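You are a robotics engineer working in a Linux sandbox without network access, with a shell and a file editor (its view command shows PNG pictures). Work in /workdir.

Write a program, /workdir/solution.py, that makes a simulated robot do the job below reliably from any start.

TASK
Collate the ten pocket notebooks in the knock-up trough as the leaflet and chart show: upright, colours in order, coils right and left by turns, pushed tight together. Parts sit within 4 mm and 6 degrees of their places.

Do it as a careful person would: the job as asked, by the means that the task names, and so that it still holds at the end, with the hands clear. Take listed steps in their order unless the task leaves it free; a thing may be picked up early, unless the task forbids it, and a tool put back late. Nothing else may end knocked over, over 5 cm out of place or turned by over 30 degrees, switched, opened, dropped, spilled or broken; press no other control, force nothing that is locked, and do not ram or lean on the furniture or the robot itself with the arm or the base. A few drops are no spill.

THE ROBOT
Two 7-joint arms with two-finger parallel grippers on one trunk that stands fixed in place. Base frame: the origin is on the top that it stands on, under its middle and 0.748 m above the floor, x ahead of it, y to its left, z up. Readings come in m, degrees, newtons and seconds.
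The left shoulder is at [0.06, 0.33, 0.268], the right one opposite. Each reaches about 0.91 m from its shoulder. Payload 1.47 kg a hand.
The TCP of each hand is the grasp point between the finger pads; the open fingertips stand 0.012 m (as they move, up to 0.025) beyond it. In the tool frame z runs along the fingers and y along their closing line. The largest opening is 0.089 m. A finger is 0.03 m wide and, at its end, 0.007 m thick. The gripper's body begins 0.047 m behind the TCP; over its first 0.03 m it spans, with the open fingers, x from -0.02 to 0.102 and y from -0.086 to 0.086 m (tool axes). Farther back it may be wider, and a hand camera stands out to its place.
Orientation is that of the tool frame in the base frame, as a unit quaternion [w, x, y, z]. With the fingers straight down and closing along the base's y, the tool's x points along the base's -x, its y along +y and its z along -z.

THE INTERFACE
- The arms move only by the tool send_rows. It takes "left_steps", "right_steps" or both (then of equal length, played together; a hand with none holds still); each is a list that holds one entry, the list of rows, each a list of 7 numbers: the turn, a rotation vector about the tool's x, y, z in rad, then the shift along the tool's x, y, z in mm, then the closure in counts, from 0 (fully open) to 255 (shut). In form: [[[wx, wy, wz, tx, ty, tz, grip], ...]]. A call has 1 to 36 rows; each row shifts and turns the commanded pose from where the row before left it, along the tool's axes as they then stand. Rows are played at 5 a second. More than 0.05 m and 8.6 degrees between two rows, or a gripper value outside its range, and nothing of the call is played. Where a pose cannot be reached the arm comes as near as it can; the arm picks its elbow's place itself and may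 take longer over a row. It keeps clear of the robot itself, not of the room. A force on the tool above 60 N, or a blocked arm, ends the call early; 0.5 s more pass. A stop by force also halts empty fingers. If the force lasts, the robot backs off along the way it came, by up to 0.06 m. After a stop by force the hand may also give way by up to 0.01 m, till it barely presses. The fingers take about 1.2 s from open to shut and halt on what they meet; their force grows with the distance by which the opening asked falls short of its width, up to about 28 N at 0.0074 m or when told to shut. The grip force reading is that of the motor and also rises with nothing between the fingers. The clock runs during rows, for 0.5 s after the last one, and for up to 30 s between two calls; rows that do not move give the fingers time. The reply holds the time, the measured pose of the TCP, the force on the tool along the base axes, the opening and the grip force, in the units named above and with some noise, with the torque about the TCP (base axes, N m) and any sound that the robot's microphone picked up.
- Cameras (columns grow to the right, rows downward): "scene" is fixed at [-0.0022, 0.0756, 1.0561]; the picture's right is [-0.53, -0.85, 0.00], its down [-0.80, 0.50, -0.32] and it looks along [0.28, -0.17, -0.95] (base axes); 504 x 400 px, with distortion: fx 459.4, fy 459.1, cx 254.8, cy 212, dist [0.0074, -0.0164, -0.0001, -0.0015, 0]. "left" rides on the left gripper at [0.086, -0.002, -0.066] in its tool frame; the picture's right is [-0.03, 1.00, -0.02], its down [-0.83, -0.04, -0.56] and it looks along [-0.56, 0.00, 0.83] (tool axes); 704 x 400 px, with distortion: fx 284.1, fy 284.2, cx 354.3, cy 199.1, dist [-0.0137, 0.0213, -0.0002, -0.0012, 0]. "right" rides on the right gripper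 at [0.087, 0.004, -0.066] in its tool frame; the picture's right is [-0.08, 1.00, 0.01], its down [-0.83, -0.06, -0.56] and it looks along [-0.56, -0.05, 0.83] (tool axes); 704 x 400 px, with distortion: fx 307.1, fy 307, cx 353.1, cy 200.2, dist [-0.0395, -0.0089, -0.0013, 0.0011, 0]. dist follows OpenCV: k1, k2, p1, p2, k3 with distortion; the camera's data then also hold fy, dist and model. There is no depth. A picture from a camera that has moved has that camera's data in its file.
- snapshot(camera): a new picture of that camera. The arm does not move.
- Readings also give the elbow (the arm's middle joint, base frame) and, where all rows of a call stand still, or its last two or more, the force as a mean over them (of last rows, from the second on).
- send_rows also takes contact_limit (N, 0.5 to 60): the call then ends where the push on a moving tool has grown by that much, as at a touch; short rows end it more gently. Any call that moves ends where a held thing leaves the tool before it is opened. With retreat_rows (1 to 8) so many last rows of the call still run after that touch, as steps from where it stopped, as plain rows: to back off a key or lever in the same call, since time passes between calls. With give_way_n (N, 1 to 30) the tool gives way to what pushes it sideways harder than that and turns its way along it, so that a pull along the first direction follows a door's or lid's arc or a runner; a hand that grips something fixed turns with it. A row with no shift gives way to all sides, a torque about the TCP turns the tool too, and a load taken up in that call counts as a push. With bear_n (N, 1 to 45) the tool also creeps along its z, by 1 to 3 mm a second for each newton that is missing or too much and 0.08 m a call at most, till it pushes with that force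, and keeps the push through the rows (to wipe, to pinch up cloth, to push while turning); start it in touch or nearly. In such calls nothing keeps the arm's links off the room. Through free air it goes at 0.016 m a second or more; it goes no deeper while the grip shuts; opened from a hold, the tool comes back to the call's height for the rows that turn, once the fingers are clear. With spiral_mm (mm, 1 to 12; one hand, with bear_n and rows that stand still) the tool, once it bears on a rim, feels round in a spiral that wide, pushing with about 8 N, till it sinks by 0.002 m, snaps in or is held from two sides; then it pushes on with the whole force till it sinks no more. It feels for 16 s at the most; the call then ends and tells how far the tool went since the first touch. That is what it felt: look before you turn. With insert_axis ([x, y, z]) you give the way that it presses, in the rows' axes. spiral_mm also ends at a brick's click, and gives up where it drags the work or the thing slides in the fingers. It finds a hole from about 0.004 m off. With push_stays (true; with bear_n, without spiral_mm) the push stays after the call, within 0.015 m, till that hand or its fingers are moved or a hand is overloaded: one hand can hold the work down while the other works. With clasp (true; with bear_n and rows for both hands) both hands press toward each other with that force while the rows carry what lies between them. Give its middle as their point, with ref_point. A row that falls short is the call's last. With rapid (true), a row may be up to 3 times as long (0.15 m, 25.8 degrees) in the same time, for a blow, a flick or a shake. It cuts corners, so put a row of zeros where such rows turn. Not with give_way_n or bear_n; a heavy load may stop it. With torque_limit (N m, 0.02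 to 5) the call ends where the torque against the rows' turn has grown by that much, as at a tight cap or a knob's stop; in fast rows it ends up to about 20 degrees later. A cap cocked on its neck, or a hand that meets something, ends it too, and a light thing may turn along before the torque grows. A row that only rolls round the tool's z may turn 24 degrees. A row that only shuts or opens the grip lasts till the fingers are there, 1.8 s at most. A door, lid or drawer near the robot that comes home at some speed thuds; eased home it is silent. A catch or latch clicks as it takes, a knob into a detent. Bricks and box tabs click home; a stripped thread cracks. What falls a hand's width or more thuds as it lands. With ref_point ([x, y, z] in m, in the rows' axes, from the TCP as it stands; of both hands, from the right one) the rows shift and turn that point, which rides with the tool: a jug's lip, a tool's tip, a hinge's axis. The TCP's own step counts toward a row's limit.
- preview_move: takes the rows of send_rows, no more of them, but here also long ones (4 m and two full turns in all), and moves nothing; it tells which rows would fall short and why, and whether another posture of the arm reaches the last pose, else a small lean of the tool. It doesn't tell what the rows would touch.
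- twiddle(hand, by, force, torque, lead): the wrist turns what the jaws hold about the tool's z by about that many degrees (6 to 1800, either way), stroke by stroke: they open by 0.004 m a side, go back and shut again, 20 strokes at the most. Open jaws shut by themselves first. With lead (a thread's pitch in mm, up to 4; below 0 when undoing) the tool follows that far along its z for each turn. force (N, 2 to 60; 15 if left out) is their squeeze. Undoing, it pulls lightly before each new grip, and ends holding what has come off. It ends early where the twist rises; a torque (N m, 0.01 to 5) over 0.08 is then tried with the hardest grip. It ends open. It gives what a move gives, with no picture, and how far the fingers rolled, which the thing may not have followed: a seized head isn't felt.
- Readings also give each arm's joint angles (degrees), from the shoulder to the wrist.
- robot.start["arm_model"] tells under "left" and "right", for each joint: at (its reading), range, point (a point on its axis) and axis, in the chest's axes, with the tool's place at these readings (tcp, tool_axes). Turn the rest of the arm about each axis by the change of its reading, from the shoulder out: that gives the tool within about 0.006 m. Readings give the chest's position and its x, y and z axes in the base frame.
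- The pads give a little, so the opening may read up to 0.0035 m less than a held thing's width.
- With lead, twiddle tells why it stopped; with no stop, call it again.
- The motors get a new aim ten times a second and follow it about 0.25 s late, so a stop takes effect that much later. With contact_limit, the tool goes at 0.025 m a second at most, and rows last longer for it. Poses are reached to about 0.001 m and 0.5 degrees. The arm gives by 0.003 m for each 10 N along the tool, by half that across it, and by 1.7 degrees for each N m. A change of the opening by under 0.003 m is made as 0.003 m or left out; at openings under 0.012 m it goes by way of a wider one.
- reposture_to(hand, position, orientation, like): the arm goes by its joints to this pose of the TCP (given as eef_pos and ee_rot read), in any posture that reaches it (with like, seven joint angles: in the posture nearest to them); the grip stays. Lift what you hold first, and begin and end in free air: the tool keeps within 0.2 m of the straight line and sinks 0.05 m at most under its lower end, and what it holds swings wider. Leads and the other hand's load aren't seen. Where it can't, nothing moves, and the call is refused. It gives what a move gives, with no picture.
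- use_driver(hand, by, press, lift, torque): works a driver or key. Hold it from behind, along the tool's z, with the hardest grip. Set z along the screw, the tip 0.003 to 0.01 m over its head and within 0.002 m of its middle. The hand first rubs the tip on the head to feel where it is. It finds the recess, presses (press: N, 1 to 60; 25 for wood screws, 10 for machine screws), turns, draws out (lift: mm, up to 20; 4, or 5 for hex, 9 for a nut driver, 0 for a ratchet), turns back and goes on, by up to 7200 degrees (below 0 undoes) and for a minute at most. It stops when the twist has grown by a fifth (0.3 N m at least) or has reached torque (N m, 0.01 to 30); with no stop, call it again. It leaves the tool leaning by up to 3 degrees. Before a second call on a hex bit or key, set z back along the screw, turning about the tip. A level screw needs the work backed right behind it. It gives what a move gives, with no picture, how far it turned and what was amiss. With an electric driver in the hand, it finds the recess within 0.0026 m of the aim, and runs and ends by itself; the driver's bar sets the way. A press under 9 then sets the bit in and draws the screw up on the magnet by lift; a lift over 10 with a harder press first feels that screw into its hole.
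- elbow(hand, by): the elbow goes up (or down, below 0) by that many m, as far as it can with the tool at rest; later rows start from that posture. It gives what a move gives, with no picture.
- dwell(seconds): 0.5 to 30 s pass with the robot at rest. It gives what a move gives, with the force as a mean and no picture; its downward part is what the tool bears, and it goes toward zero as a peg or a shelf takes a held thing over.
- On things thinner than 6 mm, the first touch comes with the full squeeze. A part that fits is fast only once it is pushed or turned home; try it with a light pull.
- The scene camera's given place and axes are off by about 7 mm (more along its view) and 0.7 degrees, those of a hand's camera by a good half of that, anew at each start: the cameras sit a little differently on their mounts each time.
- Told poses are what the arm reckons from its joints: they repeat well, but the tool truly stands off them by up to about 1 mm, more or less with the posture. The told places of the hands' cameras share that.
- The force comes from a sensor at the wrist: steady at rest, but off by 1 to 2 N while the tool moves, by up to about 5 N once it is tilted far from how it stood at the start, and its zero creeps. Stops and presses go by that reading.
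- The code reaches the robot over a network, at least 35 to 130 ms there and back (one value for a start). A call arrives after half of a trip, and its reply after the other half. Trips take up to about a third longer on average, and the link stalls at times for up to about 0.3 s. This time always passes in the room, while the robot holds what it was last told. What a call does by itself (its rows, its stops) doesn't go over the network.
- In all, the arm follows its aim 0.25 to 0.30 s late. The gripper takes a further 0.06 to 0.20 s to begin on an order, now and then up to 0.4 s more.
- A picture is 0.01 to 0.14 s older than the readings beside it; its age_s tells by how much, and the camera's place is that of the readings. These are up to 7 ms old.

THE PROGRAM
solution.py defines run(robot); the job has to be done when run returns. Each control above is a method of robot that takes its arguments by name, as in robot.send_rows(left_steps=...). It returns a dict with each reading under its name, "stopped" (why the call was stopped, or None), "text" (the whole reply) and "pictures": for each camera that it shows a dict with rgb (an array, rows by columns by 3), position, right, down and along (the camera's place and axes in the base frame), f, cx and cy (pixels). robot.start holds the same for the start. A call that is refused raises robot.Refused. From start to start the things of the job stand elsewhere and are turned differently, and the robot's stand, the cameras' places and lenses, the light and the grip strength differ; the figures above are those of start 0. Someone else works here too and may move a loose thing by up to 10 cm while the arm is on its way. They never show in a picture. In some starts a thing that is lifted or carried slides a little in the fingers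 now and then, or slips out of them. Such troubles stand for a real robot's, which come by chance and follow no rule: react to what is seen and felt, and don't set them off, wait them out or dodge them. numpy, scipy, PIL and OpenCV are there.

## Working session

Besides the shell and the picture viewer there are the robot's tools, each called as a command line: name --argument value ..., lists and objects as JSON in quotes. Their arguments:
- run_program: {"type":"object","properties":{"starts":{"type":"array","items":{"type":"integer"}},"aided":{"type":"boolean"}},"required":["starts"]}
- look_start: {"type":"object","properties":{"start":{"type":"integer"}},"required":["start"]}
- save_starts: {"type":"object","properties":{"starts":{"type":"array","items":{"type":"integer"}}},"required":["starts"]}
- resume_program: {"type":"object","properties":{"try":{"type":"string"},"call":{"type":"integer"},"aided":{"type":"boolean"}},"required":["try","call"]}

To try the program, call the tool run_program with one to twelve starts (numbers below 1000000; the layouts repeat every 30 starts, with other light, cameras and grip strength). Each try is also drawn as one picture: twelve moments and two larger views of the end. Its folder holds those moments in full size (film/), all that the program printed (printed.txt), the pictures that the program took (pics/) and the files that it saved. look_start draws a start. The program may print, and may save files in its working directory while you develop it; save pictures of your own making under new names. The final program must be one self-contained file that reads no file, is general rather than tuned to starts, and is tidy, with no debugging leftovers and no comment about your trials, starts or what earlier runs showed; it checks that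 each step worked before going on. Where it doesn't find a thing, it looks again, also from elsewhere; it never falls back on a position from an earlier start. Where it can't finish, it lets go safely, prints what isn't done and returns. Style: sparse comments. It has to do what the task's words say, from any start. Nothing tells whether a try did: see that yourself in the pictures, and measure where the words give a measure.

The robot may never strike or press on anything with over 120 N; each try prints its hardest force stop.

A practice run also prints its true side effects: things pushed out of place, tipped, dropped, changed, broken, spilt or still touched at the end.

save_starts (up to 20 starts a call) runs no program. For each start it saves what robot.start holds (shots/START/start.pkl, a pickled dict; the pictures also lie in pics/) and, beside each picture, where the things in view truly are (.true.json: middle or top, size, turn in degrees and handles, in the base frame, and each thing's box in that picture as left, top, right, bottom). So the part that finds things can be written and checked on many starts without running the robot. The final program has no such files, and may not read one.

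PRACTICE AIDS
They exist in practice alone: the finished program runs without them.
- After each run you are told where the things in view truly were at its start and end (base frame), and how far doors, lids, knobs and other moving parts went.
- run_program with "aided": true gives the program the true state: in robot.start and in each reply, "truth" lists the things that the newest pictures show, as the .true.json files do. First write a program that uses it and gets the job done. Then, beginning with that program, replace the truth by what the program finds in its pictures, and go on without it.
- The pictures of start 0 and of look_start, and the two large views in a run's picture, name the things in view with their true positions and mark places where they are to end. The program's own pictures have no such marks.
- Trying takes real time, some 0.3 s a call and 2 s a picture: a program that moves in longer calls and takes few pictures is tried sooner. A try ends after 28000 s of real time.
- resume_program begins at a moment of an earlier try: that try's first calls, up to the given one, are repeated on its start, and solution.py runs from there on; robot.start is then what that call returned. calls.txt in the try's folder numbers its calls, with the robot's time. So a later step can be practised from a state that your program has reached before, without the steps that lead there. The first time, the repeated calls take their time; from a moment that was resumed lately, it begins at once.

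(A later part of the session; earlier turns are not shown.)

```bash
cd /workdir && sed -n 481,930p solution.py
```

```text
Match = collections.namedtuple("Match", "worth pose support score")


def palette(hues, grey):
    """How a surface's pixels spread over 90 hues by 10 saturations, if a share of them is grey."""
    hue, saturation = lattice(np.arange(2, 360, 4), np.arange(0.05, 1, 0.1)).T
    vivid = np.exp(-0.5 * (hue_gap(hue[:, None], np.array(hues)).min(1) / (16 - 9 * saturation)) ** 2)
    if hues is WOOD_HUES:
        vivid *= np.exp(-0.5 * ((saturation - 0.55) / 0.15) ** 2)
    else:
        vivid *= np.clip(saturation - 0.2, 0, 0.6)
    dull = np.exp(-saturation / 0.07)
    return (1 - grey) * vivid / vivid.sum() + grey * dull / dull.sum() + 0.0003


class Search:
    """Looks for one notebook by its hues, in pictures of a scene that is otherwise known."""

    def __init__(self, pictures, bench, hues, boxes):
        self.pictures, self.bench, self.boxes = pictures, bench, boxes
        self.maps = [self.weigh(picture, palette(hues, 0.2)) for picture in pictures]
        self.spots = lattice([0], np.linspace(-35, 32, 8), np.linspace(-57, 57, 12)) * bench.mm

    def weigh(self, picture, cover):
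        """Per second pixel: the log odds of the cover against what should show there, and its distance."""
        bins = (picture.hue // 4 % 90 * 10 + picture.saturation * 10)[::2, ::2].astype(int)
        depth, index, _ = picture.cast(2.0 * lattice(*map(range, bins.shape))[:, ::-1], self.boxes)
        usual = np.zeros(bins.shape)
        for i in np.unique(index):
            box = self.boxes[i]
            grey = {WOOD: 0.1, COVER: 0.3, "boards": 0.6}.get(box.kind, 1)
            near = cv2.dilate(np.uint8(index == i).reshape(bins.shape), np.ones((3, 3)))
            usual = np.maximum(usual, near * palette(box.hues if box.kind == COVER else WOOD_HUES, grey)[bins])
            if box.kind == "boards":  # what is printed on them must not pass for a notebook
                depth[index == i] -= 0.05
        odds = np.clip(np.log(cover[bins] / usual), -2, 2) * picture.free[::2, ::2]
        return np.float32(odds), np.float32(depth.reshape(bins.shape))

    def at(self, view, points):
        picture, (odds, depth) = self.pictures[view], self.maps[view]
        pixels = picture.project(points) / 2
        return sample(odds, pixels) * (norm(points - picture.eye, axis=-1) < sample(depth, pixels) + 0.004)

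    def score(self, poses):
        """The evidence on each pose's covers; little from flat angles, where they glare."""
        total = np.zeros(len(poses))
        flat = self.spots @ poses[:, :3, :3].transpose(0, 2, 1) + poses[:, None, :3, 3]
        for view, picture in enumerate(self.pictures):
            sight = picture.eye - poses[:, :3, 3]
            square = np.sum(unit(sight) * poses[:, :3, 0], 1)
            points = flat + np.sign(square)[:, None, None] * poses[:, None, :3, 0] * self.bench.thick / 2
            odds = np.maximum(self.at(view, points), -4 * square[:, None] ** 2).mean(1)
            total += odds * np.abs(square) * (0.3 / np.maximum(norm(sight, axis=1), 0.2)) ** 2
        return total

    def best_pose(self):
        """Breed poses from the likeliest middles about the bench."""
        middles = apply(self.bench.pose, lattice(np.arange(-0.4, 0.25, 0.01), np.arange(-0.55, 0.55, 0.01),
                                                 np.arange(-0.004, 0.15, 0.012)))
        random, count = np.random.default_rng(len(self.pictures)), 1500
        votes = sum(np.maximum(self.at(view, middles), -0.5) for view in range(len(self.pictures)))
        poses = np.tile(np.eye(4), (3 * count, 1, 1))
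        poses[:, :3, 3] = random.choice(middles[np.argsort(-votes)[:150]], len(poses))
        poses[:, :3, :3] = Rotation.from_quat(random.normal(size=(len(poses), 4))).as_matrix()
        for spread, kept in zip(np.geomspace(0.012, 0.001, 24), np.geomspace(300, 20, 24).astype(int)):
            best = poses[np.argsort(-self.score(poses))[:kept]]
            steps = random.normal(size=(count, 6)) * spread * random.uniform(0.2, 1.2, (count, 1))
            steps[::10, 3] = random.uniform(-0.1, 0.1, count // 10)
            changes = np.tile(np.eye(4), (count, 1, 1))
            changes[:, :3, 3], changes[:, :3, :3] = steps[:, :3], Rotation.from_rotvec(18 * steps[:, 3:]).as_matrix()
            poses = np.vstack([best, random.choice(best, count) @ changes])
        return best[0]

    def fitted(self, pose, reach):
        pose, support = fit_notebook(self.pictures, self.bench, pose, self.boxes, (reach, 5, 4, 3, 2, 2))
        score = self.score(pose[None])[0]
        return Match(score * support ** 2, pose, support, score)

    def find(self, expected):
        """The notebook's likeliest pose, and whether the pictures really show it there."""
        def better(*matches):
            return max(matches, key=lambda match: match.worth * (1.05 if match is matches[0] else 1))

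        best = self.fitted(expected, 5)
        if best.support < 0.9 or best.score < 0.03:
            best = better(best, self.fitted(self.best_pose(), 8))
            for axis in (Z, Y):
                best = better(best, *[self.fitted(best.pose @ frame(shift * axis), 7)
                                      for shift in (-0.02, -0.01, 0.01, 0.02)])
        middle = frame(-1.6 * self.bench.mm * Y)
        ways = [best.pose @ middle @ turn(axis, 180) @ inv(middle) for axis in (0 * X, X, Y, Z)]
        pose = max(ways, key=lambda way: self.marks(way) + 0.4 * (norm(difference(expected, way)[1]) < 0.5))
        return pose, best.support > 0.65 and best.score > 0.03

    def marks(self, pose):
        """How well the title on the front, the label on the back and the coil bear this pose out."""
        total = coil_evidence(self.pictures, self.bench, pose, self.boxes)
        for picture in self.pictures:
            square = unit(picture.eye - pose[:3, 3]) @ pose[:3, 0]
            spots = lattice([4 * np.sign(square)], np.arange(-14, 13), (20, 56, 33, 37, 41, 46, 47.5, 49))
            points = apply(pose, spots * self.bench.mm)
            seen = picture.sees(points, self.boxes, 0.001).reshape(-1, 8).all(1)
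            if seen.mean() > 0.5:
                rgb = sample(picture.rgb, picture.project(points)).reshape(-1, 8, 3)[seen].mean(0)
                plain, *bands = map(np.mean, np.split(rgb.min(1) / rgb.max(1), (2, 5)))
                label, title = np.clip((bands - plain) / (1.1 - plain) / (0.35, 0.1), 0, 1)
                total += square ** 2 * (5 * label - 2.5 if square > 0 else 2 * min(title, 1 - label) - 1)
        return total


# ---------------------------------------------------------------- the arms

OPEN, SHUT = 0.0887, 0.0
PARKED = np.array([35.0, 0, 0, 25, 0, 115, 0])


class Mishap(Exception):
    """A step did not work; the job goes on after a new look."""


class Stuck(Exception):
    """The job cannot be finished."""


class Arm:
    """One arm. `book` is what it holds, and `grasp` the tool's pose in that notebook's frame."""

    def __init__(self, robot, side):
        self.robot, self.side = robot, side
        start, model = robot.start, robot.start["arm_model"][side]
        chest = frame(start["chest position"], np.transpose(start["chest axes"]))
        self.points, self.axes = apply(chest, model["point"]), unit(model["axis"] @ chest[:3, :3].T)
        self.zero = np.array(model["at"])
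        self.limits = model["range"] + np.outer((8, 4, 8, 8, 8, 4, 8), (1, -1))
        self.flange = chest @ frame(model["tcp"], np.transpose(model["tool_axes"]))
        self.book = self.grasp = None
        self.asked, self.bumps = OPEN, 0
        self.read(start)
        self.camera = inv(self.tool) @ camera_pose(start["pictures"][side])

    def read(self, reply):
        w, *xyz = reply[self.side + "_ee_rot"]
        self.tool = frame(reply[self.side + "_eef_pos"], Rotation.from_quat([*xyz, w]).as_matrix())
        self.joints = np.array(reply[self.side + "_joint angles"], float)
        self.opening = reply[self.side + "_opening"]
        self.force, self.torque = np.array([reply[self.side + "_ft_force"], reply[self.side + "_wrist_torque"]])

    def moment_about(self, point):
        return self.torque + np.cross(self.tool[:3, 3] - point, self.force)

    def chain(self, joints):
        """A point on each joint's axis, the axes and the tool's pose."""
        moved, points, axes = np.eye(4), [], []
        for point, axis, angle in zip(self.points, self.axes, joints - self.zero):
            points.append(apply(moved, point))
            axes.append(moved[:3, :3] @ axis)
            step = turn(axis, angle)
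            step[:3, 3] = point - step[:3, :3] @ point
            moved = moved @ step
        return np.array(points), np.array(axes), moved @ self.flange

    def solve(self, tool, joints):
        """Joint angles near `joints`, the third one kept, that give this pose; or None."""
        joints, used = np.array(joints, float), [0, 1, 3, 4, 5, 6]
        for _ in range(20):
            points, axes, now = self.chain(joints)
            error = np.r_[tool[:3, 3] - now[:3, 3], cv2.Rodrigues(tool[:3, :3] @ now[:3, :3].T)[0][:, 0]]
            if norm(error) < 0.0003:
                joints = (joints + 180) % 360 - 180
                return joints if np.all((self.limits[:, 0] < joints) & (joints < self.limits[:, 1])) else None
            slopes = np.hstack([np.cross(axes, now[:3, 3] - points), axes])[used]
            step = np.linalg.solve(slopes @ slopes.T + 1e-4 * np.eye(6), slopes @ error)
            joints[used] += np.degrees(step) / max(1, np.abs(step).max() / 0.5)
        return None

    def postures(self, tool):
        """Joint angles that give this pose, with the elbow upright first."""
        outward = tool[:3, 3] - 0.25 * tool[:3, 2] - self.points[0]
        heading = np.degrees(np.arctan2(outward[1], outward[0])) * self.axes[0, 2]
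        for swivel in (0, 35, -35):
            seed = np.array([heading - swivel, -10, swivel, 115, 0, 70, 0])
            wrist = inv(self.chain(seed)[2]) @ tool
            roll = np.degrees(np.arctan2(wrist[1, 0] - wrist[0, 1], wrist[0, 0] + wrist[1, 1]))
            seed[6] = roll * (self.axes[6] @ self.flange[:3, 2])
            joints = self.solve(tool, seed)
            if joints is not None:
                yield joints

    def limbs(self, joints):
        """Pillar, upper arm, forearm and wrist, each as two ends and a radius."""
        points, _, tool = self.chain(joints)
        shoulder, elbow, wrist = points[[0, 3, 5]]
        return [(shoulder * (1, 1, 0), shoulder, 0.05), (shoulder, elbow, 0.08), (elbow, wrist, 0.065),
                (apply(tool, -0.25 * Z), apply(tool, -0.15 * Z), 0.05)]

    def boxes(self, joints, opening):
        boxes = [Box("robot", facing(a, b - a, X + Y / 99), (0, 0), (0, 0), (0, norm(b - a)), radius)
                 for a, b, radius in self.limbs(joints)]
        tool = self.chain(joints)[2]
        return boxes + body_boxes(tool) + finger_boxes(tool, opening)

    def clearance(self, joints, boxes):
        """How far the limbs stay from the boxes."""
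        limbs = self.limbs(joints)[1:]
        balls = np.vstack([np.linspace(a, b, 7) for a, b, _ in limbs])
        return clearance(balls, boxes, np.repeat([r for *_, r in limbs], 7))

    def rows(self, poses, step):
        counts = np.interp(self.asked, (0, 0.012, 0.0227, 0.0369, 0.054, OPEN), (255, 220, 190, 150, 100, 0))
        way = [self.tool]
        for pose in poses:
            way += between(way[-1], pose, step)
        changes = [difference(a, b) for a, b in zip(way, way[1:])]
        return [np.r_[spin, 1000 * shift].round(6).tolist() + [round(counts)] for shift, spin in changes]

    def follow(self, reply, may_touch=False):
        """Take in a move's reply; True if the move ended at a touch."""
        self.read(reply)
        stopped = reply["stopped"] or ""
        emptied = "left the tool" in stopped
        if self.book and self.asked == SHUT and (emptied or self.opening < 0.003):
            self.book.sure, self.book.fell, self.book = False, True, None
            raise Mishap("a notebook slipped out of the fingers")
        if stopped and not (may_touch or emptied):
            self.bumps += 1
            raise (Mishap if self.bumps < 3 else Stuck)(stopped)
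        return bool(stopped)

    def can_move(self, *poses):
        text = self.robot.preview_move(**{self.side + "_steps": [self.rows(poses, 0.04)[:36]]})["text"]
        return "every row is in reach" in text

    def move(self, *poses, step=0.04, **options):
        """Go through the poses in straight lines; True if the move ended at a touch."""
        rows = self.rows(poses, step)
        for i in range(0, len(rows), 36):
            reply = self.robot.send_rows(**{self.side + "_steps": [rows[i:i + 36]]}, **options)
            if self.follow(reply, "contact_limit" in options):
                return True
        return False

    def jaws(self, opening):
        if opening != self.asked:
            self.asked = opening
            self.move(self.tool)

    def let_go(self, opening):
        self.jaws(opening)
        book, self.book = self.book, None
        return book

    def swing(self, tool, joints, halvings=2):
        """Go to the pose by the joints, in parts if the robot refuses the whole; False if it refuses those."""
        *xyz, w = Rotation.from_matrix(tool[:3, :3]).as_quat().tolist()
        try:
            self.follow(self.robot.reposture_to(hand=self.side, position=tool[:3, 3].tolist(),
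                                                orientation=[w, *xyz], like=joints.tolist()))
        except self.robot.Refused:
            midway = (self.joints + joints) / 2
            return (halvings > 0 and self.swing(self.chain(midway)[2], midway, halvings - 1)
                    and self.swing(tool, joints, halvings - 1))
        return True


# ---------------------------------------------------------------- planning moves

Grasp = collections.namedtuple("Grasp", "cost tool width opening")
MAST = Box("robot", np.eye(4), (-0.15, 0.03), (-0.035, 0.035), (0, 0.9))


def grasps_for(bench):
    """Ways to hold a notebook, best first: by the covers at its rim, or across its width."""
    book, grasps = bench.notebook(np.eye(4)), []
    rim = [(y, z) for y, z in lattice((-1, 0, 1), (-1, -0.5, 0, 0.5, 1)) if y or abs(z) == 1]
    for lean, flip in itertools.product(range(-165, 181, 15), (1, -1)):
        for (y, z), inset, opening in itertools.product(rim, (0.012, 0.003), (0.0227, 0.015)):
            pad = (0, y, z) * (book.half - inset)
            tool = facing(pad, apply(turn(X, lean), -Z), flip * X) @ frame(-0.014 * Z)
            if book.distance(apply(tool, -0.022 * Z)) > 0:
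                cost = abs(lean) / 45 + abs(y) + 1 - z + (inset < 0.01) + (opening < 0.02) / 2
                grasps.append(Grasp(cost, tool, bench.thick, opening))
        approach = apply(turn(Y, lean), -Z)
        for z, beyond in itertools.product(np.linspace(-50, 50, 11) * bench.mm, (0.008, -0.0018, -0.0028)):
            corner = z - 0.015 * np.sign(approach[2].round(2))
            square = abs(approach[0])
            if (square > 0.45 if beyond > 0 else square > 0.95 or 0.1 < square < 0.3) and abs(corner) < 47 * bench.mm:
                depth = np.sign(approach[0]) * (book.half[0] + beyond - 0.015 * abs(approach[2]))
                tool = facing((depth, 0, z), approach, flip * Y) @ frame(-fingertip(bench.wide - 0.002) * Z)
                cost = 4 + abs(approach[2]) + abs(z + 0.005) * 20 - 550 * min(beyond, 0)
                grasps.append(Grasp(cost, tool, bench.wide, min(OPEN, bench.wide + 0.012)))
    return sorted([g for g in grasps if clearance(apply(g.tool, hand_skin(g.opening)), [book]) > 0.0005],
                  key=lambda g: g.cost)


class Notebook:
    """`sure` is False while it may lie elsewhere than at `pose`; `fell`, till it is set down again."""

    def __init__(self, pose, hues):
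        self.pose, self.hues, self.sure, self.fell = pose, hues, True, False
        self.slot, self.misses, self.slides = pose, [], []

    @property
    def astray(self):
        return norm((self.pose - self.slot)[:3, 3]) > 0.01

    def has_failed(self, tool):
        changes = [difference(tool, miss) for miss in self.misses]
        return sum(norm(shift) < 0.015 and norm(spin) < 0.3 for shift, spin in changes) > 1


class Workplace:
    """What is known of the bench, and how the arms get about without touching it."""

    def __init__(self, robot):
        self.robot = robot
        self.right, self.left = Arm(robot, "right"), Arm(robot, "left")
        self.bench, self.books = None, []
        self.mount_error, self.white = np.eye(4), None

    def other(self, arm):
        return self.left if arm is self.right else self.right

    def things(self, *but):
        books = [self.bench.notebook(book.pose, book.hues) for book in self.books if book.sure and book not in but]
        return self.bench.fixtures + self.bench.room + books

    def stands(self):
        return [MAST] + [arm.boxes(PARKED, OPEN)[0] for arm in (self.right, self.left)]

    def obstacles(self, arm, *but):
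        other = self.other(arm)
        return self.things(arm.book, *but) + other.boxes(other.joints, other.opening) + [MAST]

    def hand_room(self, tool, opening, boxes):
        return clearance(apply(tool, hand_skin(round(opening, 3))), boxes)

    def load_room(self, pose, boxes):
        return clearance(self.bench.notebook(pose).skin(0.009), boxes)

    def room_at(self, arm, joints, boxes):
        tool = arm.chain(joints)[2]
        all_boxes = boxes + arm.boxes(joints, arm.opening)[:1]
        load = self.load_room(tool @ inv(arm.grasp), all_boxes) if arm.book else 1
        return min(arm.clearance(joints, boxes), self.hand_room(tool, arm.opening, all_boxes), load)

    def swings_clear(self, arm, stops):
        boxes = self.obstacles(arm)
        margin = min(0.01, self.room_at(arm, stops[0], boxes) - 0.002)
        return all(self.room_at(arm, joints, boxes) > margin for a, b in zip(stops, stops[1:])
                   for joints in np.linspace(a, b, int(norm((b - a) * (3, 3, 3, 3, 2, 2, 1)) / 10) + 2)[1:])

    def go(self, arm, tool, joints):
        """Swing to a pose through free air, if need be by way of higher ones. False if there is no way."""
        def raised(joints):
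            higher = arm.solve(frame(0.1 * Z) @ arm.chain(joints)[2], joints)
            return [] if higher is None else [higher]

        up, down = raised(arm.joints), raised(joints)
        turn_last = [np.r_[stop[:6], arm.joints[6]] for stop in down]
        turn_first = [np.r_[stop[:6], joints[6]] for stop in up]
        detours = [], down, up, up + down, up + turn_last + down, up + turn_first + down, up + [PARKED] + down
        clear = (stops for stops in detours if self.swings_clear(arm, [arm.joints, *stops, joints]))
        return any(all(arm.swing(arm.chain(stop)[2], stop) for stop in stops) and arm.swing(tool, joints)
                   for stops in itertools.islice(clear, 3))

    def set_jaws(self, arm, opening):
        """Open or shut the empty hand, further back if there is no room for that where it is."""
        boxes, sweep = self.things(), np.linspace(arm.asked, opening, 5)
        for tool in (arm.tool @ frame(-back * Z) for back in (0, 0.03, 0.06, 0.09)):
            if min(self.hand_room(tool, width, boxes) for width in sweep) > 0.008:
                if norm(tool - arm.tool) > 0.01:
                    arm.move(tool, contact_limit=8)
                break
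        arm.jaws(opening)

    def postures_along(self, arm, way, boxes):
        """Postures at the way's first pose from which the arm can follow the rest."""
        for first in arm.postures(way[0]):
            stops = [arm.solve(tool, first) for tool in way]
            if all(stop is not None and np.abs(stop - first).max() < 70 and arm.clearance(stop, boxes) > 0.012
                   for stop in stops):
                yield first

    def reaches(self, arm, way, boxes):
        return any(True for _ in self.postures_along(arm, way, boxes))

    def get_ready(self, arm, way):
        """Go to the way's first pose so that the rest can follow."""
        return any(self.go(arm, way[0], joints) and arm.can_move(*way[1:])
                   for joints in self.postures_along(arm, way, self.obstacles(arm)))

    def shut_hand_at(self, way):
        """The arm whose shut hand could be brought to the way's start, or None."""
        for arm in (self.right, self.left):
            if self.reaches(arm, way, self.things()):
                self.park(self.other(arm))
                self.set_jaws(arm, SHUT)
                if self.get_ready(arm, way):
                    return arm
        return None

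    def park(self, arm):
        tool = arm.chain(PARKED)[2]
        if norm(arm.tool - tool) > 0.05 and not (self.bench and self.go(arm, tool, PARKED)):
            arm.move(frame(max(0.3 - arm.tool[2, 3], 0) * Z) @ arm.tool)
            arm.swing(tool, PARKED)

    def snapshot(self):
        data = self.robot.snapshot(camera="right")["pictures"]["right"]
        if self.white is None:
            self.white = white_of(data)
        return Picture(data, camera_pose(data) @ inv(self.right.camera), self.right.opening,
                       self.mount_error, self.white)

    def look(self, eye, at, downs=(X, Y, -X, -Y)):
        """A list with the right hand's picture from `eye`, or an empty one. All in the bench's frame."""
        arm, options = self.right, []
        for down in downs:
            tool = self.bench.pose @ facing(eye, np.subtract(at, eye), down) @ inv(arm.camera)
            options += [(np.abs(joints - arm.joints).max() + 3 * abs(joints[2]) + 200 * tool[2, 2], tool, joints)
                        for joints in arm.postures(tool)]
        for _, tool, joints in sorted(options, key=lambda option: option[0]):
            room = min(self.hand_room(tool, opening, self.obstacles(arm)) for opening in (OPEN, OPEN / 2, SHUT))
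            if room > 0.012 and self.go(arm, tool, joints):
                arm.jaws(OPEN)
                return [self.snapshot()]
        return []

    def look_closely(self, book, count):
        """Pictures of where the notebook is thought to be, from sides that differ and show cover and coil."""
        to_bench, boxes, pictures = inv(self.bench.pose), self.things(book), []
        cover = apply(book.pose, lattice([0], (-30, 0, 30), range(-55, 56, 22)) * self.bench.mm)
        middle = book.pose[:3, 3]
        sides = np.array([apply(turn(Z, heading) @ turn(Y, tilt), Z)
                          for tilt in (15, 33, 50) for heading in range(0, 360, 30)])
        eyes = middle + 0.24 * sides
        seen = np.mean([np.min([box.hit(eye, cover - eye) for box in boxes], 0) > 0.99 for eye in eyes], 1)
        square = np.abs(sides @ book.pose[:3, :2])
        worth = (seen + 0.05) * np.clip(square[:, 0], 0.15, 0.65) * np.clip(square[:, 1], 0.25, 0.4)
        worth /= 1 + norm(eyes - (self.right.tool @ self.right.camera)[:3, 3], axis=1)
        while len(pictures) < count and worth.max() > 0:
            best = worth.argmax()
            worth[best] = 0
            for picture in self.look(apply(to_bench, eyes[best]), apply(to_bench, middle)):
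                pictures.append(picture)
                worth *= np.minimum(norm(sides - sides[best], axis=1), 0.9)
        return pictures


# ---------------------------------------------------------------- the job
```

```bash
cd /workdir && sed -n 931,1390p solution.py
```

```text
OVERVIEWS = [((0.14, -0.04, 0.46), (0.38, -0.04, 0)), ((0.16, -0.14, 0.52), (0.38, -0.18, 0)),
             ((0.18, 0.04, 0.52), (0.38, 0.12, 0))]
SURVEY = [((-0.14, 0, 0.33), (0.05, 0, 0.05), [X]), ((0.03, 0.2, 0.33), (0, 0.04, 0.04), [-Y]),
          ((0, 0, 0.33), (0, -0.1, 0.05), [-Y]), ((0.04, 0, 0.34), (0, 0, 0.05), [-X]),
          ((0, -0.08, 0.32), (0, 0.11, 0.04), [Y])]
SURROUNDS = [((-0.08, y, 0.45), (x, 1.6 * y, 0)) for x, y in ((-0.25, -0.12), (0, -0.25), (-0.25, 0.12), (0, 0.2))]
MEETING_SPOTS = [(-0.13, 0, 0.22), (-0.06, 0, 0.3), (0, 0, 0.38)]
FREE_SPOTS = [(-0.19, y, 0) for y in (-0.08, 0.08, 0, -0.16, 0.16)] + [(0, y, 0) for y in (-0.36, 0.36)]
DOWNWARDS = [-Z] + [apply(turn(Z, heading) @ turn(Y, 28), -Z) for heading in range(0, 360, 45)]
DRAGGING, PUSHING = {"bear_n": 8, "contact_limit": 22}, {"contact_limit": 12}
CHART_EYES = [(0.03, -0.08, 0.41), (0, -0.2, 0.46), (-0.03, 0, 0.42), (0.08, -0.22, 0.5)]


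class Job(Workplace):
    def __init__(self, robot):
        super().__init__(robot)
        self.chart, self.pack, self.grasps = None, [], []

    def find_bench(self):
        arm = self.right
        for eye, at in OVERVIEWS:
            tool = facing(eye, np.subtract(at, eye), X) @ inv(arm.camera)
            if not any(arm.swing(tool, joints) for joints in arm.postures(tool)):
                continue
            pictures = [self.snapshot()]
            bench, _, _, support = fit_bench(pictures, guess_bench(pictures[0]), (8, 6, 4, 4))
            if support < 0.6:
                continue
            self.bench = bench
            pictures += sum((self.look(*view) for view in SURVEY), [])
            self.bench, self.mount_error, leans, support = fit_bench(pictures, bench, (12, 8, 6, 4, 4, 3, 2, 2))
            if support > 0.7 and len(pictures) > 2:
                self.grasps = grasps_for(self.bench)
                return pictures, leans
        raise Stuck("the racks and the trough were not found")

    def survey(self):
        self.park(self.left)
        pictures, leans = self.find_bench()
        self.books = [Notebook(self.bench.slot(slot, lean), None) for slot, lean in enumerate(leans)]
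        charts = (read_chart(picture, self.bench) for eye in CHART_EYES
                  for picture in self.look(eye, (0.27, -0.225, 0.215), [Z]))
        self.chart = next(filter(None, charts), None)
        if not self.chart:
            raise Stuck("the chart could not be read")
        mismatch = []
        for book in self.books:
            if coil_evidence(pictures, self.bench, book.pose, self.things(book)) < 0:
                book.pose = book.pose @ turn(Z, 180)
            mismatch.append(hue_mismatch(pictures, self.bench, book.pose, self.things(book), self.chart))
        for slot, index in zip(*linear_sum_assignment(np.square(mismatch))):
            book, lean = self.books[slot], leans[slot]
            book.hues = self.chart[index].hues
            # Grasped nearly upright, a notebook does not bind in its slot.
            book.pose = self.bench.slot(slot, lean / 3) @ inv(self.bench.slot(slot, lean)) @ book.pose

    def place(self, index, **options):
        return self.bench.place(index, self.chart[index].coil_side, **options)

    def way_down(self, grasp):
        """The tool's way into the trough, leaning off the pack to leave room for a finger."""
        seat = self.place(len(self.pack), lean=8, gap=0.003)
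        return [seat @ frame(height * Z) @ grasp for height in (self.bench.high + 0.025, 0.075, 0)]

    def can_insert(self, arm, book, grasp):
        way, boxes = self.way_down(grasp), self.things(book)
        loose = [self.bench.notebook(other.pose) for other in self.books if other not in self.pack + [book]]
        return (abs(grasp[0, 1]) > 0.9 and self.hand_room(way[-1], self.bench.thick, boxes) > 0.002
                and self.load_room(way[-1] @ inv(grasp), loose) > 0.002
                and self.reaches(arm, way, boxes + [MAST]))

    def way_in(self, tool, grasp, boxes, book):
        """The empty hand's way from free air to a grasp, or None."""
        if min(self.hand_room(tool, opening, boxes) for opening in (grasp.opening, grasp.width)) < 0.001:
            return None
        boxes, way = boxes + [self.bench.notebook(book.pose)], [tool]
        for step in range(14):
            way.append(frame(0.015 * unit((step > 2) * Z - tool[:3, 2])) @ way[-1])
            room = self.hand_room(way[-1], grasp.opening, boxes)
            if room < 0.001:
                return None
            if room > 0.02 and step > 2:
                return [way[-1], way[3], tool]
        return None

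    def height_of(self, pose):
        """How far a notebook's lowest corner is above the racks' plates."""
        return apply(inv(self.bench.pose), self.bench.notebook(pose).skin(1))[:, 2].min()

    def way_up(self, tool, grasp, boxes, book):
        """The way on which a grasped notebook comes free and rises above all else, or None."""
        at_rest = min(self.load_room(book.pose, boxes), 0)
        back, front = -tool[:3, 2], -self.bench.pose[:3, 0]
        directions = unit([Z, Z + back, back, Z + front, Z + 2 * front])
        for out in np.vstack([length * directions for length in (0.045, 0.025, 0.07)]):
            top = out + max(self.bench.high + 0.025 - self.height_of(book.pose) - out[2], 0.01) * Z
            shifts = map(frame, [*np.linspace(0, out, 5)[1:], *np.linspace(out, top, 7)[1:]])
            if all(self.hand_room(shift @ tool, grasp.width, boxes) > 0.001
                   and self.load_room(shift @ book.pose, boxes) > at_rest - 0.002 for shift in shifts):
                return [frame(out) @ tool, frame(top) @ tool]
        return None

    def pick_plans(self, book):
        """Arm, grasp, way in and way up for each grasp that looks possible; first those that suit the trough."""
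        boxes, others = self.things(book) + self.stands(), []

        @functools.lru_cache(None)
        def ways(index):
            grasp = self.grasps[index]
            tool = book.pose @ grasp.tool
            way_in = tool[2, 2] < 0.1 and not book.has_failed(tool) and self.way_in(tool, grasp, boxes, book)
            return grasp, way_in, way_in and self.way_up(tool, grasp, boxes, book)

        for arm, index in sorted(itertools.product((self.right, self.left), range(len(self.grasps))),
                                 key=lambda pair: self.grasps[pair[1]].cost + 0.45 * (pair[0] is self.left)):
            grasp, way_in, way_up = ways(index)
            if way_up and self.reaches(arm, way_in + way_up, self.things(book)):
                if self.can_insert(arm, book, grasp.tool):
                    yield arm, grasp, way_in, way_up
                else:
                    others.append((arm, grasp, way_in, way_up))
        yield from others

    def pick(self, book):
        """Take the notebook and lift it; False if no grasp is within reach."""
        for arm, grasp, way_in, way_up in self.pick_plans(book):
            self.park(self.other(arm))
            self.set_jaws(arm, grasp.opening)
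            if self.get_ready(arm, way_in + way_up):
                unloaded = self.grip(arm, book, grasp, way_in)
                if arm.book and self.lift(arm, way_up, unloaded):
                    return True
                arm.let_go(grasp.opening)
                book.misses.append(way_in[2])
                book.sure = False
                arm.move(arm.tool @ frame(-0.04 * Z), way_in[0], step=0.015)
                raise Mishap("a notebook could not be taken up")
        return False

    def grip(self, arm, book, grasp, way):
        """Shut the fingers on the notebook, which becomes the arm's if they meet it. Gives the force before."""
        arm.move(way[1])
        unloaded = arm.force
        arm.move(way[2], contact_limit=8)
        if norm(difference(way[2], arm.tool)[0]) < 0.004:
            arm.jaws(SHUT)
            if -0.005 < arm.opening - grasp.width < 0.0035:
                arm.book, arm.grasp = book, grasp.tool
        return unloaded

    def lift(self, arm, way, unloaded):
        """Draw the notebook out, giving way sideways wherever it binds; False if it will not come."""
        goal, along = way[0], unit((way[0] - arm.tool)[:3, 3])
        for _ in range(4):
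            push = arm.force - unloaded
            aside = frame(np.clip(0.0007 * (push - push @ along * along), -0.002, 0.002))
            goal = aside @ goal
            if not arm.move(aside @ arm.tool, goal, contact_limit=8):
                arm.move(way[1])
                return True
        return False

    def routes(self, book, boxes):
        """Ways over the table, as rows of shifts: straight ones, and down the lane between trough and rack."""
        def is_free(shift):
            x, y, _ = apply(inv(self.bench.pose), book.pose[:3, 3] + shift)
            inward = shift @ (self.bench.pose - book.pose)[:3, 3] > 0
            on_table = inward or x > -0.26 and abs(y) < 0.38
            return on_table and clearance(core + shift, boxes) > 0

        core = apply(book.pose, lattice([0], np.linspace(-37, 37, 19), np.linspace(-59, 59, 30)) * self.bench.mm)
        lines = [np.outer(np.arange(0.01, 0.3, 0.01), -(self.bench.pose @ turn(Z, heading))[:3, 0])
                 for heading in range(0, 360, 15)]
        y = apply(inv(self.bench.pose), book.pose[:3, 3])[1]
        aside = (np.copysign(LANE_Y, y) - y) * self.bench.pose[:3, 1]
        lane = [*np.linspace(0, aside, int(norm(aside) / 0.01) + 2)[1:], *aside + lines[0]]
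        return [list(itertools.takewhile(is_free, route)) for route in [lane, *lines]]

    def openness(self, pose, boxes):
        """How much room a notebook has about it, less the way that is left to the open table."""
        cover = apply(pose, lattice([0], (-40, 0, 40), range(-60, 61, 20)) * self.bench.mm) * (1, 1, 0)
        shadow = np.vstack([cover + (self.bench.pose[2, 3] + z) * Z for z in (-0.005, 0.05)])
        room = np.minimum(np.min([box.distance(shadow) for box in boxes], 0), 0.035)
        x, y, _ = apply(inv(self.bench.pose), pose[:3, 3])
        to_front = max(x + 0.15, 0) + np.clip(60 * (x + 0.15), 0, 3) * abs(abs(y) - LANE_Y)
        return room.mean() + room.min() - 0.5 * min(to_front, 3 * max(0.31 - abs(y), 0))

    def presses(self, book):
        """Poses of the shut hand on the upper cover, if that is level enough to be dragged by."""
        upper, axes = np.sign(book.pose[2, 0]), self.bench.pose[:3, :3]
        normal = upper * book.pose[:3, 0]
        spots = apply(book.pose, lattice([4 * upper], (0, -20, 20), (0, -25, 25, -48, 48)) * self.bench.mm)
        return [facing(spot, down, axes[:, 0]) @ turn(Z, roll) @ frame(-fingertip(SHUT) * Z)
                for spot in sorted(spots, key=lambda spot: spot[2] + norm(spot - book.pose[:3, 3]) / 3)
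                for down in [unit(-Z - normal), *DOWNWARDS @ axes.T] if down @ normal < -0.8 and normal[2] > 0.6
                for roll in range(0, 360, 30)]

    def pushes(self, book, shift):
        """Poses of the shut hand just behind the notebook."""
        ahead, body = unit(shift), [self.bench.notebook(book.pose)]
        downs = DOWNWARDS @ self.bench.pose[:3, :3].T
        for aside, rise, down, roll in itertools.product((0, 0.02, -0.02), (-0.01, 0.01, 0.03), downs,
                                                         (0, 180, 90, 270)):
            tip = book.pose[:3, 3] + aside * np.cross(Z, ahead) + rise * Z - 0.16 * ahead
            tool = facing(tip, down, ahead) @ turn(Z, roll) @ frame(-fingertip(SHUT) * Z)
            tool = frame(max(0.003 - self.hand_room(tool, SHUT, [self.bench.table]), 0) * Z) @ tool
            for _ in range(8):
                tool = frame((self.hand_room(tool, SHUT, body) - 0.005) * ahead) @ tool
            if self.hand_room(frame(0.011 * ahead) @ tool, SHUT, body) < -0.002:
                yield tool

    def slide(self, book):
        """Drag or push a notebook that offers no grasp out from where it lies; False if neither can be done."""
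        boxes = [box for box in self.things(book) + self.stands() if box is not self.bench.table]
        routes = self.routes(book, boxes)

        def can_land(tool):
            above = [tool @ frame(-back * Z) for back in (0.02, 0.04, 0.07)]
            return self.hand_room(tool, SHUT, boxes) > 0.003 and all(
                self.hand_room(pose, SHUT, boxes + [self.bench.notebook(book.pose)]) > 0.003 for pose in above)

        @functools.lru_cache(None)
        def touches(index):
            return list(filter(can_land, self.presses(book) if index is None else self.pushes(book, routes[index][-1])))

        def is_new(pressing, shift):
            return not any(norm(spot - book.pose[:3, 3]) < 0.015 and pressed == pressing and way @ unit(shift) > 0.9
                           for spot, pressed, way in book.slides)

        # A push is surer than a drag, which depends on the pads' grip, but it cannot go round a corner.
        options = [(self.openness(frame(shift) @ book.pose, boxes) - 0.05 * norm(shift) - 0.01 * pressing,
                    pressing, index, length)
                   for index, route in enumerate(routes) for length, shift in enumerate(route[1:], 2)
                   for pressing in (True, False) if (pressing or index) and is_new(pressing, shift)]
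        for _, pressing, index, length in sorted(options, reverse=True):
            shifts = routes[index][:length]
            for tool in touches(None if pressing else index):
                sink = pressing * (apply(tool, fingertip(SHUT) * Z)[2] - self.bench.pose[2, 3] - 0.002) * Z
                if any(self.hand_room(frame(shift - min(norm(shift) / 0.06, 1) * sink) @ tool, SHUT, boxes) < 0.002
                       for shift in shifts[::-1]):
                    continue
                way = [tool @ frame(-0.07 * Z), tool @ frame(0.008 * pressing * Z), frame(shifts[-1]) @ tool]
                arm = self.shut_hand_at(way)
                if arm:
                    book.slides.append((book.pose[:3, 3], pressing, unit(shifts[-1])))
                    book.pose, book.sure = frame(shifts[-1]) @ book.pose, False
                    arm.move(way[1], contact_limit=3)
                    arm.move(*[frame(shift) @ arm.tool for shift in shifts], step=0.006,
                             **DRAGGING if pressing else PUSHING)
                    arm.move(frame(-0.003 * unit(shifts[-1])) @ arm.tool @ frame(-0.07 * Z), contact_limit=15)
                    return True
        return False

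    def lower(self, arm, way):
        """Lower the held notebook between the trough's walls, stepping away from one that it meets."""
        inward, across, _ = self.bench.trough[:3, :3].T
        up = unit(way[0][:3, 3] - way[2][:3, 3])
        floor = apply(self.place(len(self.pack)), -self.bench.high / 2 * Z)
        arm.move(way[1])
        at_rest, aside, step = arm.moment_about(floor), 0.0, 0.0
        for _ in range(9):
            arm.move(frame(aside * across - 0.005 * up) @ way[2], contact_limit=4)
            height = (arm.tool - way[2])[:3, 3] @ up
            if height < 26 * self.bench.mm:
                return True
            arm.move(frame(-0.0015 * up) @ arm.tool)
            wall = np.sign((arm.moment_about(floor) - at_rest) @ inward)
            step = -wall * (0.002 if step * wall > 0 else 0.004)
            aside += step
            arm.move(frame(0.006 * up) @ arm.tool, frame(aside * across + (height + 0.005) * up) @ way[2])
        arm.move(way[1], way[0])
        return False

    def insert(self, arm):
        """Stand the held notebook against the pack; False if it will not go in."""
        way = self.way_down(arm.grasp)
        self.park(self.other(arm))
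        if not (self.can_insert(arm, arm.book, arm.grasp) and self.get_ready(arm, way) and self.lower(arm, way)):
            return False
        arm.book.pose = self.place(len(self.pack))
        arm.move(frame(self.bench.trough[:3, :3] @ (0.004, 0, 0.001)) @ arm.tool, step=0.002)
        book = arm.let_go(0.015)
        book.sure = book.fell = False
        arm.move(arm.tool @ frame(-0.04 * Z), step=0.008)
        arm.move(frame(0.05 * Z) @ arm.tool)
        self.locate(book, views=1)
        return True

    def meetings(self, giver, grasp):
        """Poses for the held notebook at which the two hands come from their own sides and from above."""
        given, taken = giver.grasp[:3, 2], grasp.tool[:3, 2]
        hands = facing((0, 0, 0), given - taken, given + taken + X / 99)
        for spot, forward, heading, slope in itertools.product(MEETING_SPOTS, (15, 50), (0, 25, -25), (0, 25, -25)):
            level = facing((0, 0, 0), Y if giver is self.right else -Y, -Z)
            yield (frame(apply(self.bench.pose, spot)) @ turn(Z, heading) @ turn(X, slope) @ turn(Y, -forward)
                   @ level @ inv(hands))

    def hand_over(self, giver):
        """Pass the notebook to the other hand, for a grasp that suits the trough better."""
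        taker, book = self.other(giver), giver.book
        hand, boxes = finger_boxes(giver.grasp, giver.opening) + body_boxes(giver.grasp), self.things(book) + [MAST]
        grasps = (grasp for grasp in self.grasps if self.hand_room(grasp.tool, grasp.opening, hand) > 0.015)
        grasps = sorted(itertools.islice(grasps, 12), key=lambda grasp: not self.can_insert(taker, book, grasp.tool))
        for poses in zip(*[self.meetings(giver, grasp) for grasp in grasps[:4]]):
            for grasp, pose in zip(grasps, poses):
                way_in = [pose @ grasp.tool @ frame(-back * Z) for back in (0.07, 0.04, 0)]
                way_out = [pose @ giver.grasp @ frame(-back * Z) for back in (0, 0.07)]
                joints = next((joints for joints in self.postures_along(giver, way_out, boxes)
                               if self.reaches(taker, way_in, boxes + giver.boxes(joints, giver.opening))), None)
                if joints is None or self.hand_room(way_in[0], grasp.opening, boxes) < 0.015:
                    continue
                self.park(taker)
                if not (self.go(giver, way_out[0], joints) and giver.can_move(way_out[1])):
                    continue
                book.pose = pose
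                taker.jaws(grasp.opening)
                if self.get_ready(taker, way_in):
                    self.grip(taker, book, grasp, way_in)
                    if not taker.book:
                        taker.jaws(grasp.opening)
                        taker.move(way_in[0], step=0.012)
                        return False
                    giver.let_go(min(giver.opening + 0.016, OPEN))
                    giver.move(way_out[1], step=0.012)
                    return True
        return False

    def lay_down(self, arm):
        """Set the held notebook on the free table before the bench, leaning so that it lies down."""
        self.park(self.other(arm))
        boxes = self.obstacles(arm)
        spots = sorted(FREE_SPOTS, key=lambda spot: -clearance(apply(self.bench.pose, [spot]), self.stands(), 0.1))
        for spot, tilt, heading, end in itertools.product(spots, (90, 65, 40, 15), range(0, 360, 45), range(4)):
            pose = self.bench.pose @ frame(spot) @ turn(Z, heading) @ turn(Y, tilt) @ turn(X, 90 * end)
            if (pose @ arm.grasp)[2, 2] > (pose @ turn(Z, 180) @ arm.grasp)[2, 2]:
                pose = pose @ turn(Z, 180)
            drop = self.height_of(pose) + 10 * self.bench.mm
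            way = [frame((height - drop) * Z) @ pose @ arm.grasp for height in (0.12, 0.03, -0.003)]
            if (way[0][2, 2] < -0.6 and self.hand_room(way[2], OPEN, boxes) > -0.004
                    and self.load_room(way[1] @ inv(arm.grasp), boxes) > 0.02 and self.get_ready(arm, way)):
                arm.move(way[1])
                arm.move(way[2], contact_limit=4)
                break
        else:
            arm.move(frame(-0.3 * Z) @ arm.tool, contact_limit=4)
        book = arm.let_go(min(arm.opening + 0.03, OPEN))
        book.pose, book.sure = arm.tool @ inv(arm.grasp), False
        arm.move(arm.tool @ frame(-0.05 * Z), step=0.01)

    def locate(self, book, views=3):
        """Look for the notebook where it is thought to be, then all about, till close views confirm it."""
        self.park(self.left)
        pictures, boxes, overviews = [], self.things(book), iter((SURVEY, SURROUNDS))
        for count in (views, 3, 3, 3, 3):
            pictures += self.look_closely(book, count)
            expected = book.pose
            book.pose, seen = Search(pictures, self.bench, book.hues, boxes).find(expected)
            if seen and norm((book.pose - expected)[:3, 3]) < 0.0035 * count:
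                book.sure = True
                return
            if not seen:
                pictures += sum((self.look(*view) for view in next(overviews, [])), [])
                book.pose, _ = Search(pictures, self.bench, book.hues, boxes).find(expected)
        raise Stuck("a notebook that slipped away was not found")

    def is_near(self, book, index, shifts, degrees):
        shift, spin = difference(self.place(index), book.pose)
        return np.all(np.abs(shift) < shifts) and np.degrees(norm(spin)) < degrees

    def fetch(self):
        """Count the next notebook into the pack if it stands there, else take it up."""
        index = len(self.pack)
        wanted = [book for book in self.books if book not in self.pack
                  and hue_gap(book.hues, self.chart[index].hues).max() < 8]
        for book in sorted(wanted, key=lambda book: not book.astray):
            if (book.fell or not self.is_near(book, index, (0.02, 0.005, 0.0045), 20)) and self.pick(book):
                return
            if self.is_near(book, index, (0.02, 0.005, 0.008), 20):
                loose = not self.is_near(book, index, (0.003, 0.005, 0.008), 4)
                book.pose = self.place(index)
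                self.pack.append(book)
                if loose:
                    self.push_tight()
                return
            if book.astray and len(book.slides) < 12 and self.slide(book):
                return
        raise Stuck("the next notebook cannot be grasped")

    def push_tight(self):
        """Press on the front cover with the shut fingers; True if the pack then feels tight."""
        trough = self.bench.trough
        spot = (-len(self.pack) * self.bench.thick, 0, 0.4 * self.bench.high)
        for lean, closing in itertools.product((40, 50), (X, -X, Y, -Y)):
            tool = trough @ facing(spot, apply(turn(Y, -lean), -Z), closing) @ frame(-fingertip(SHUT) * Z)
            overlap = apply(inv(trough) @ tool, hand_skin(SHUT))[:, 0].max() - spot[0]
            way = [frame(trough[:3, :3] @ (x - overlap, 0, z)) @ tool
                   for x, z in ((-0.02, 0.08), (-0.02, 0), (0.008, 0))]
            room = min(self.hand_room(pose, SHUT, self.things(self.pack[-1]) + self.stands()) for pose in way[:2])
            arm = room > 0.003 and self.shut_hand_at(way)
            if arm:
                touched = arm.move(way[1], way[2], step=0.004, contact_limit=6)
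                slack = (way[2] - arm.tool)[:3, 3] @ trough[:3, 0] - 0.008
                arm.move(way[1], way[0], step=0.015)
                return touched and slack < 0.003
        return False

    def close_up(self):
        """Push the full pack tight, and look whether its front notebook then stands in its place."""
        front = self.pack[-1]
        for views in (1, 3, 3):
            tight = self.push_tight()
            self.locate(front, views)
            if tight and self.is_near(front, len(self.pack) - 1, 0.004, 6):
                return
        raise Stuck("the pack does not close up")

    def step(self):
        """Do what is due next; True once the job is done."""
        holder = next((arm for arm in (self.right, self.left) if arm.book), None)
        lost = next((book for book in self.books if not book.sure), None)
        if not self.chart:
            self.survey()
        elif holder:
            if not (self.insert(holder) or self.hand_over(holder)):
                self.lay_down(holder)
        elif lost:
            self.locate(lost)
        elif len(self.pack) < len(self.chart):
            self.fetch()
        else:
            self.close_up()
            return True
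        return False

    def collate(self):
        for _ in range(90):
            try:
                if self.step():
                    return
            except Mishap as mishap:
                print(f"Looking again: {mishap}")
        raise Stuck("too much went wrong")

    def withdraw(self):
        for arm in sorted((self.right, self.left), key=lambda arm: arm.book is not None):
            with contextlib.suppress(Mishap, Stuck, self.robot.Refused):
                if arm.book:
                    self.lay_down(arm)
            with contextlib.suppress(Mishap, Stuck, self.robot.Refused):
                self.park(arm)


def run(robot):
    job = Job(robot)
    try:
        job.collate()
    except (Stuck, robot.Refused) as reason:
        print(f"Not done: {reason}; {len(job.pack)} of 10 notebooks are in the pack.")
    job.withdraw()
```

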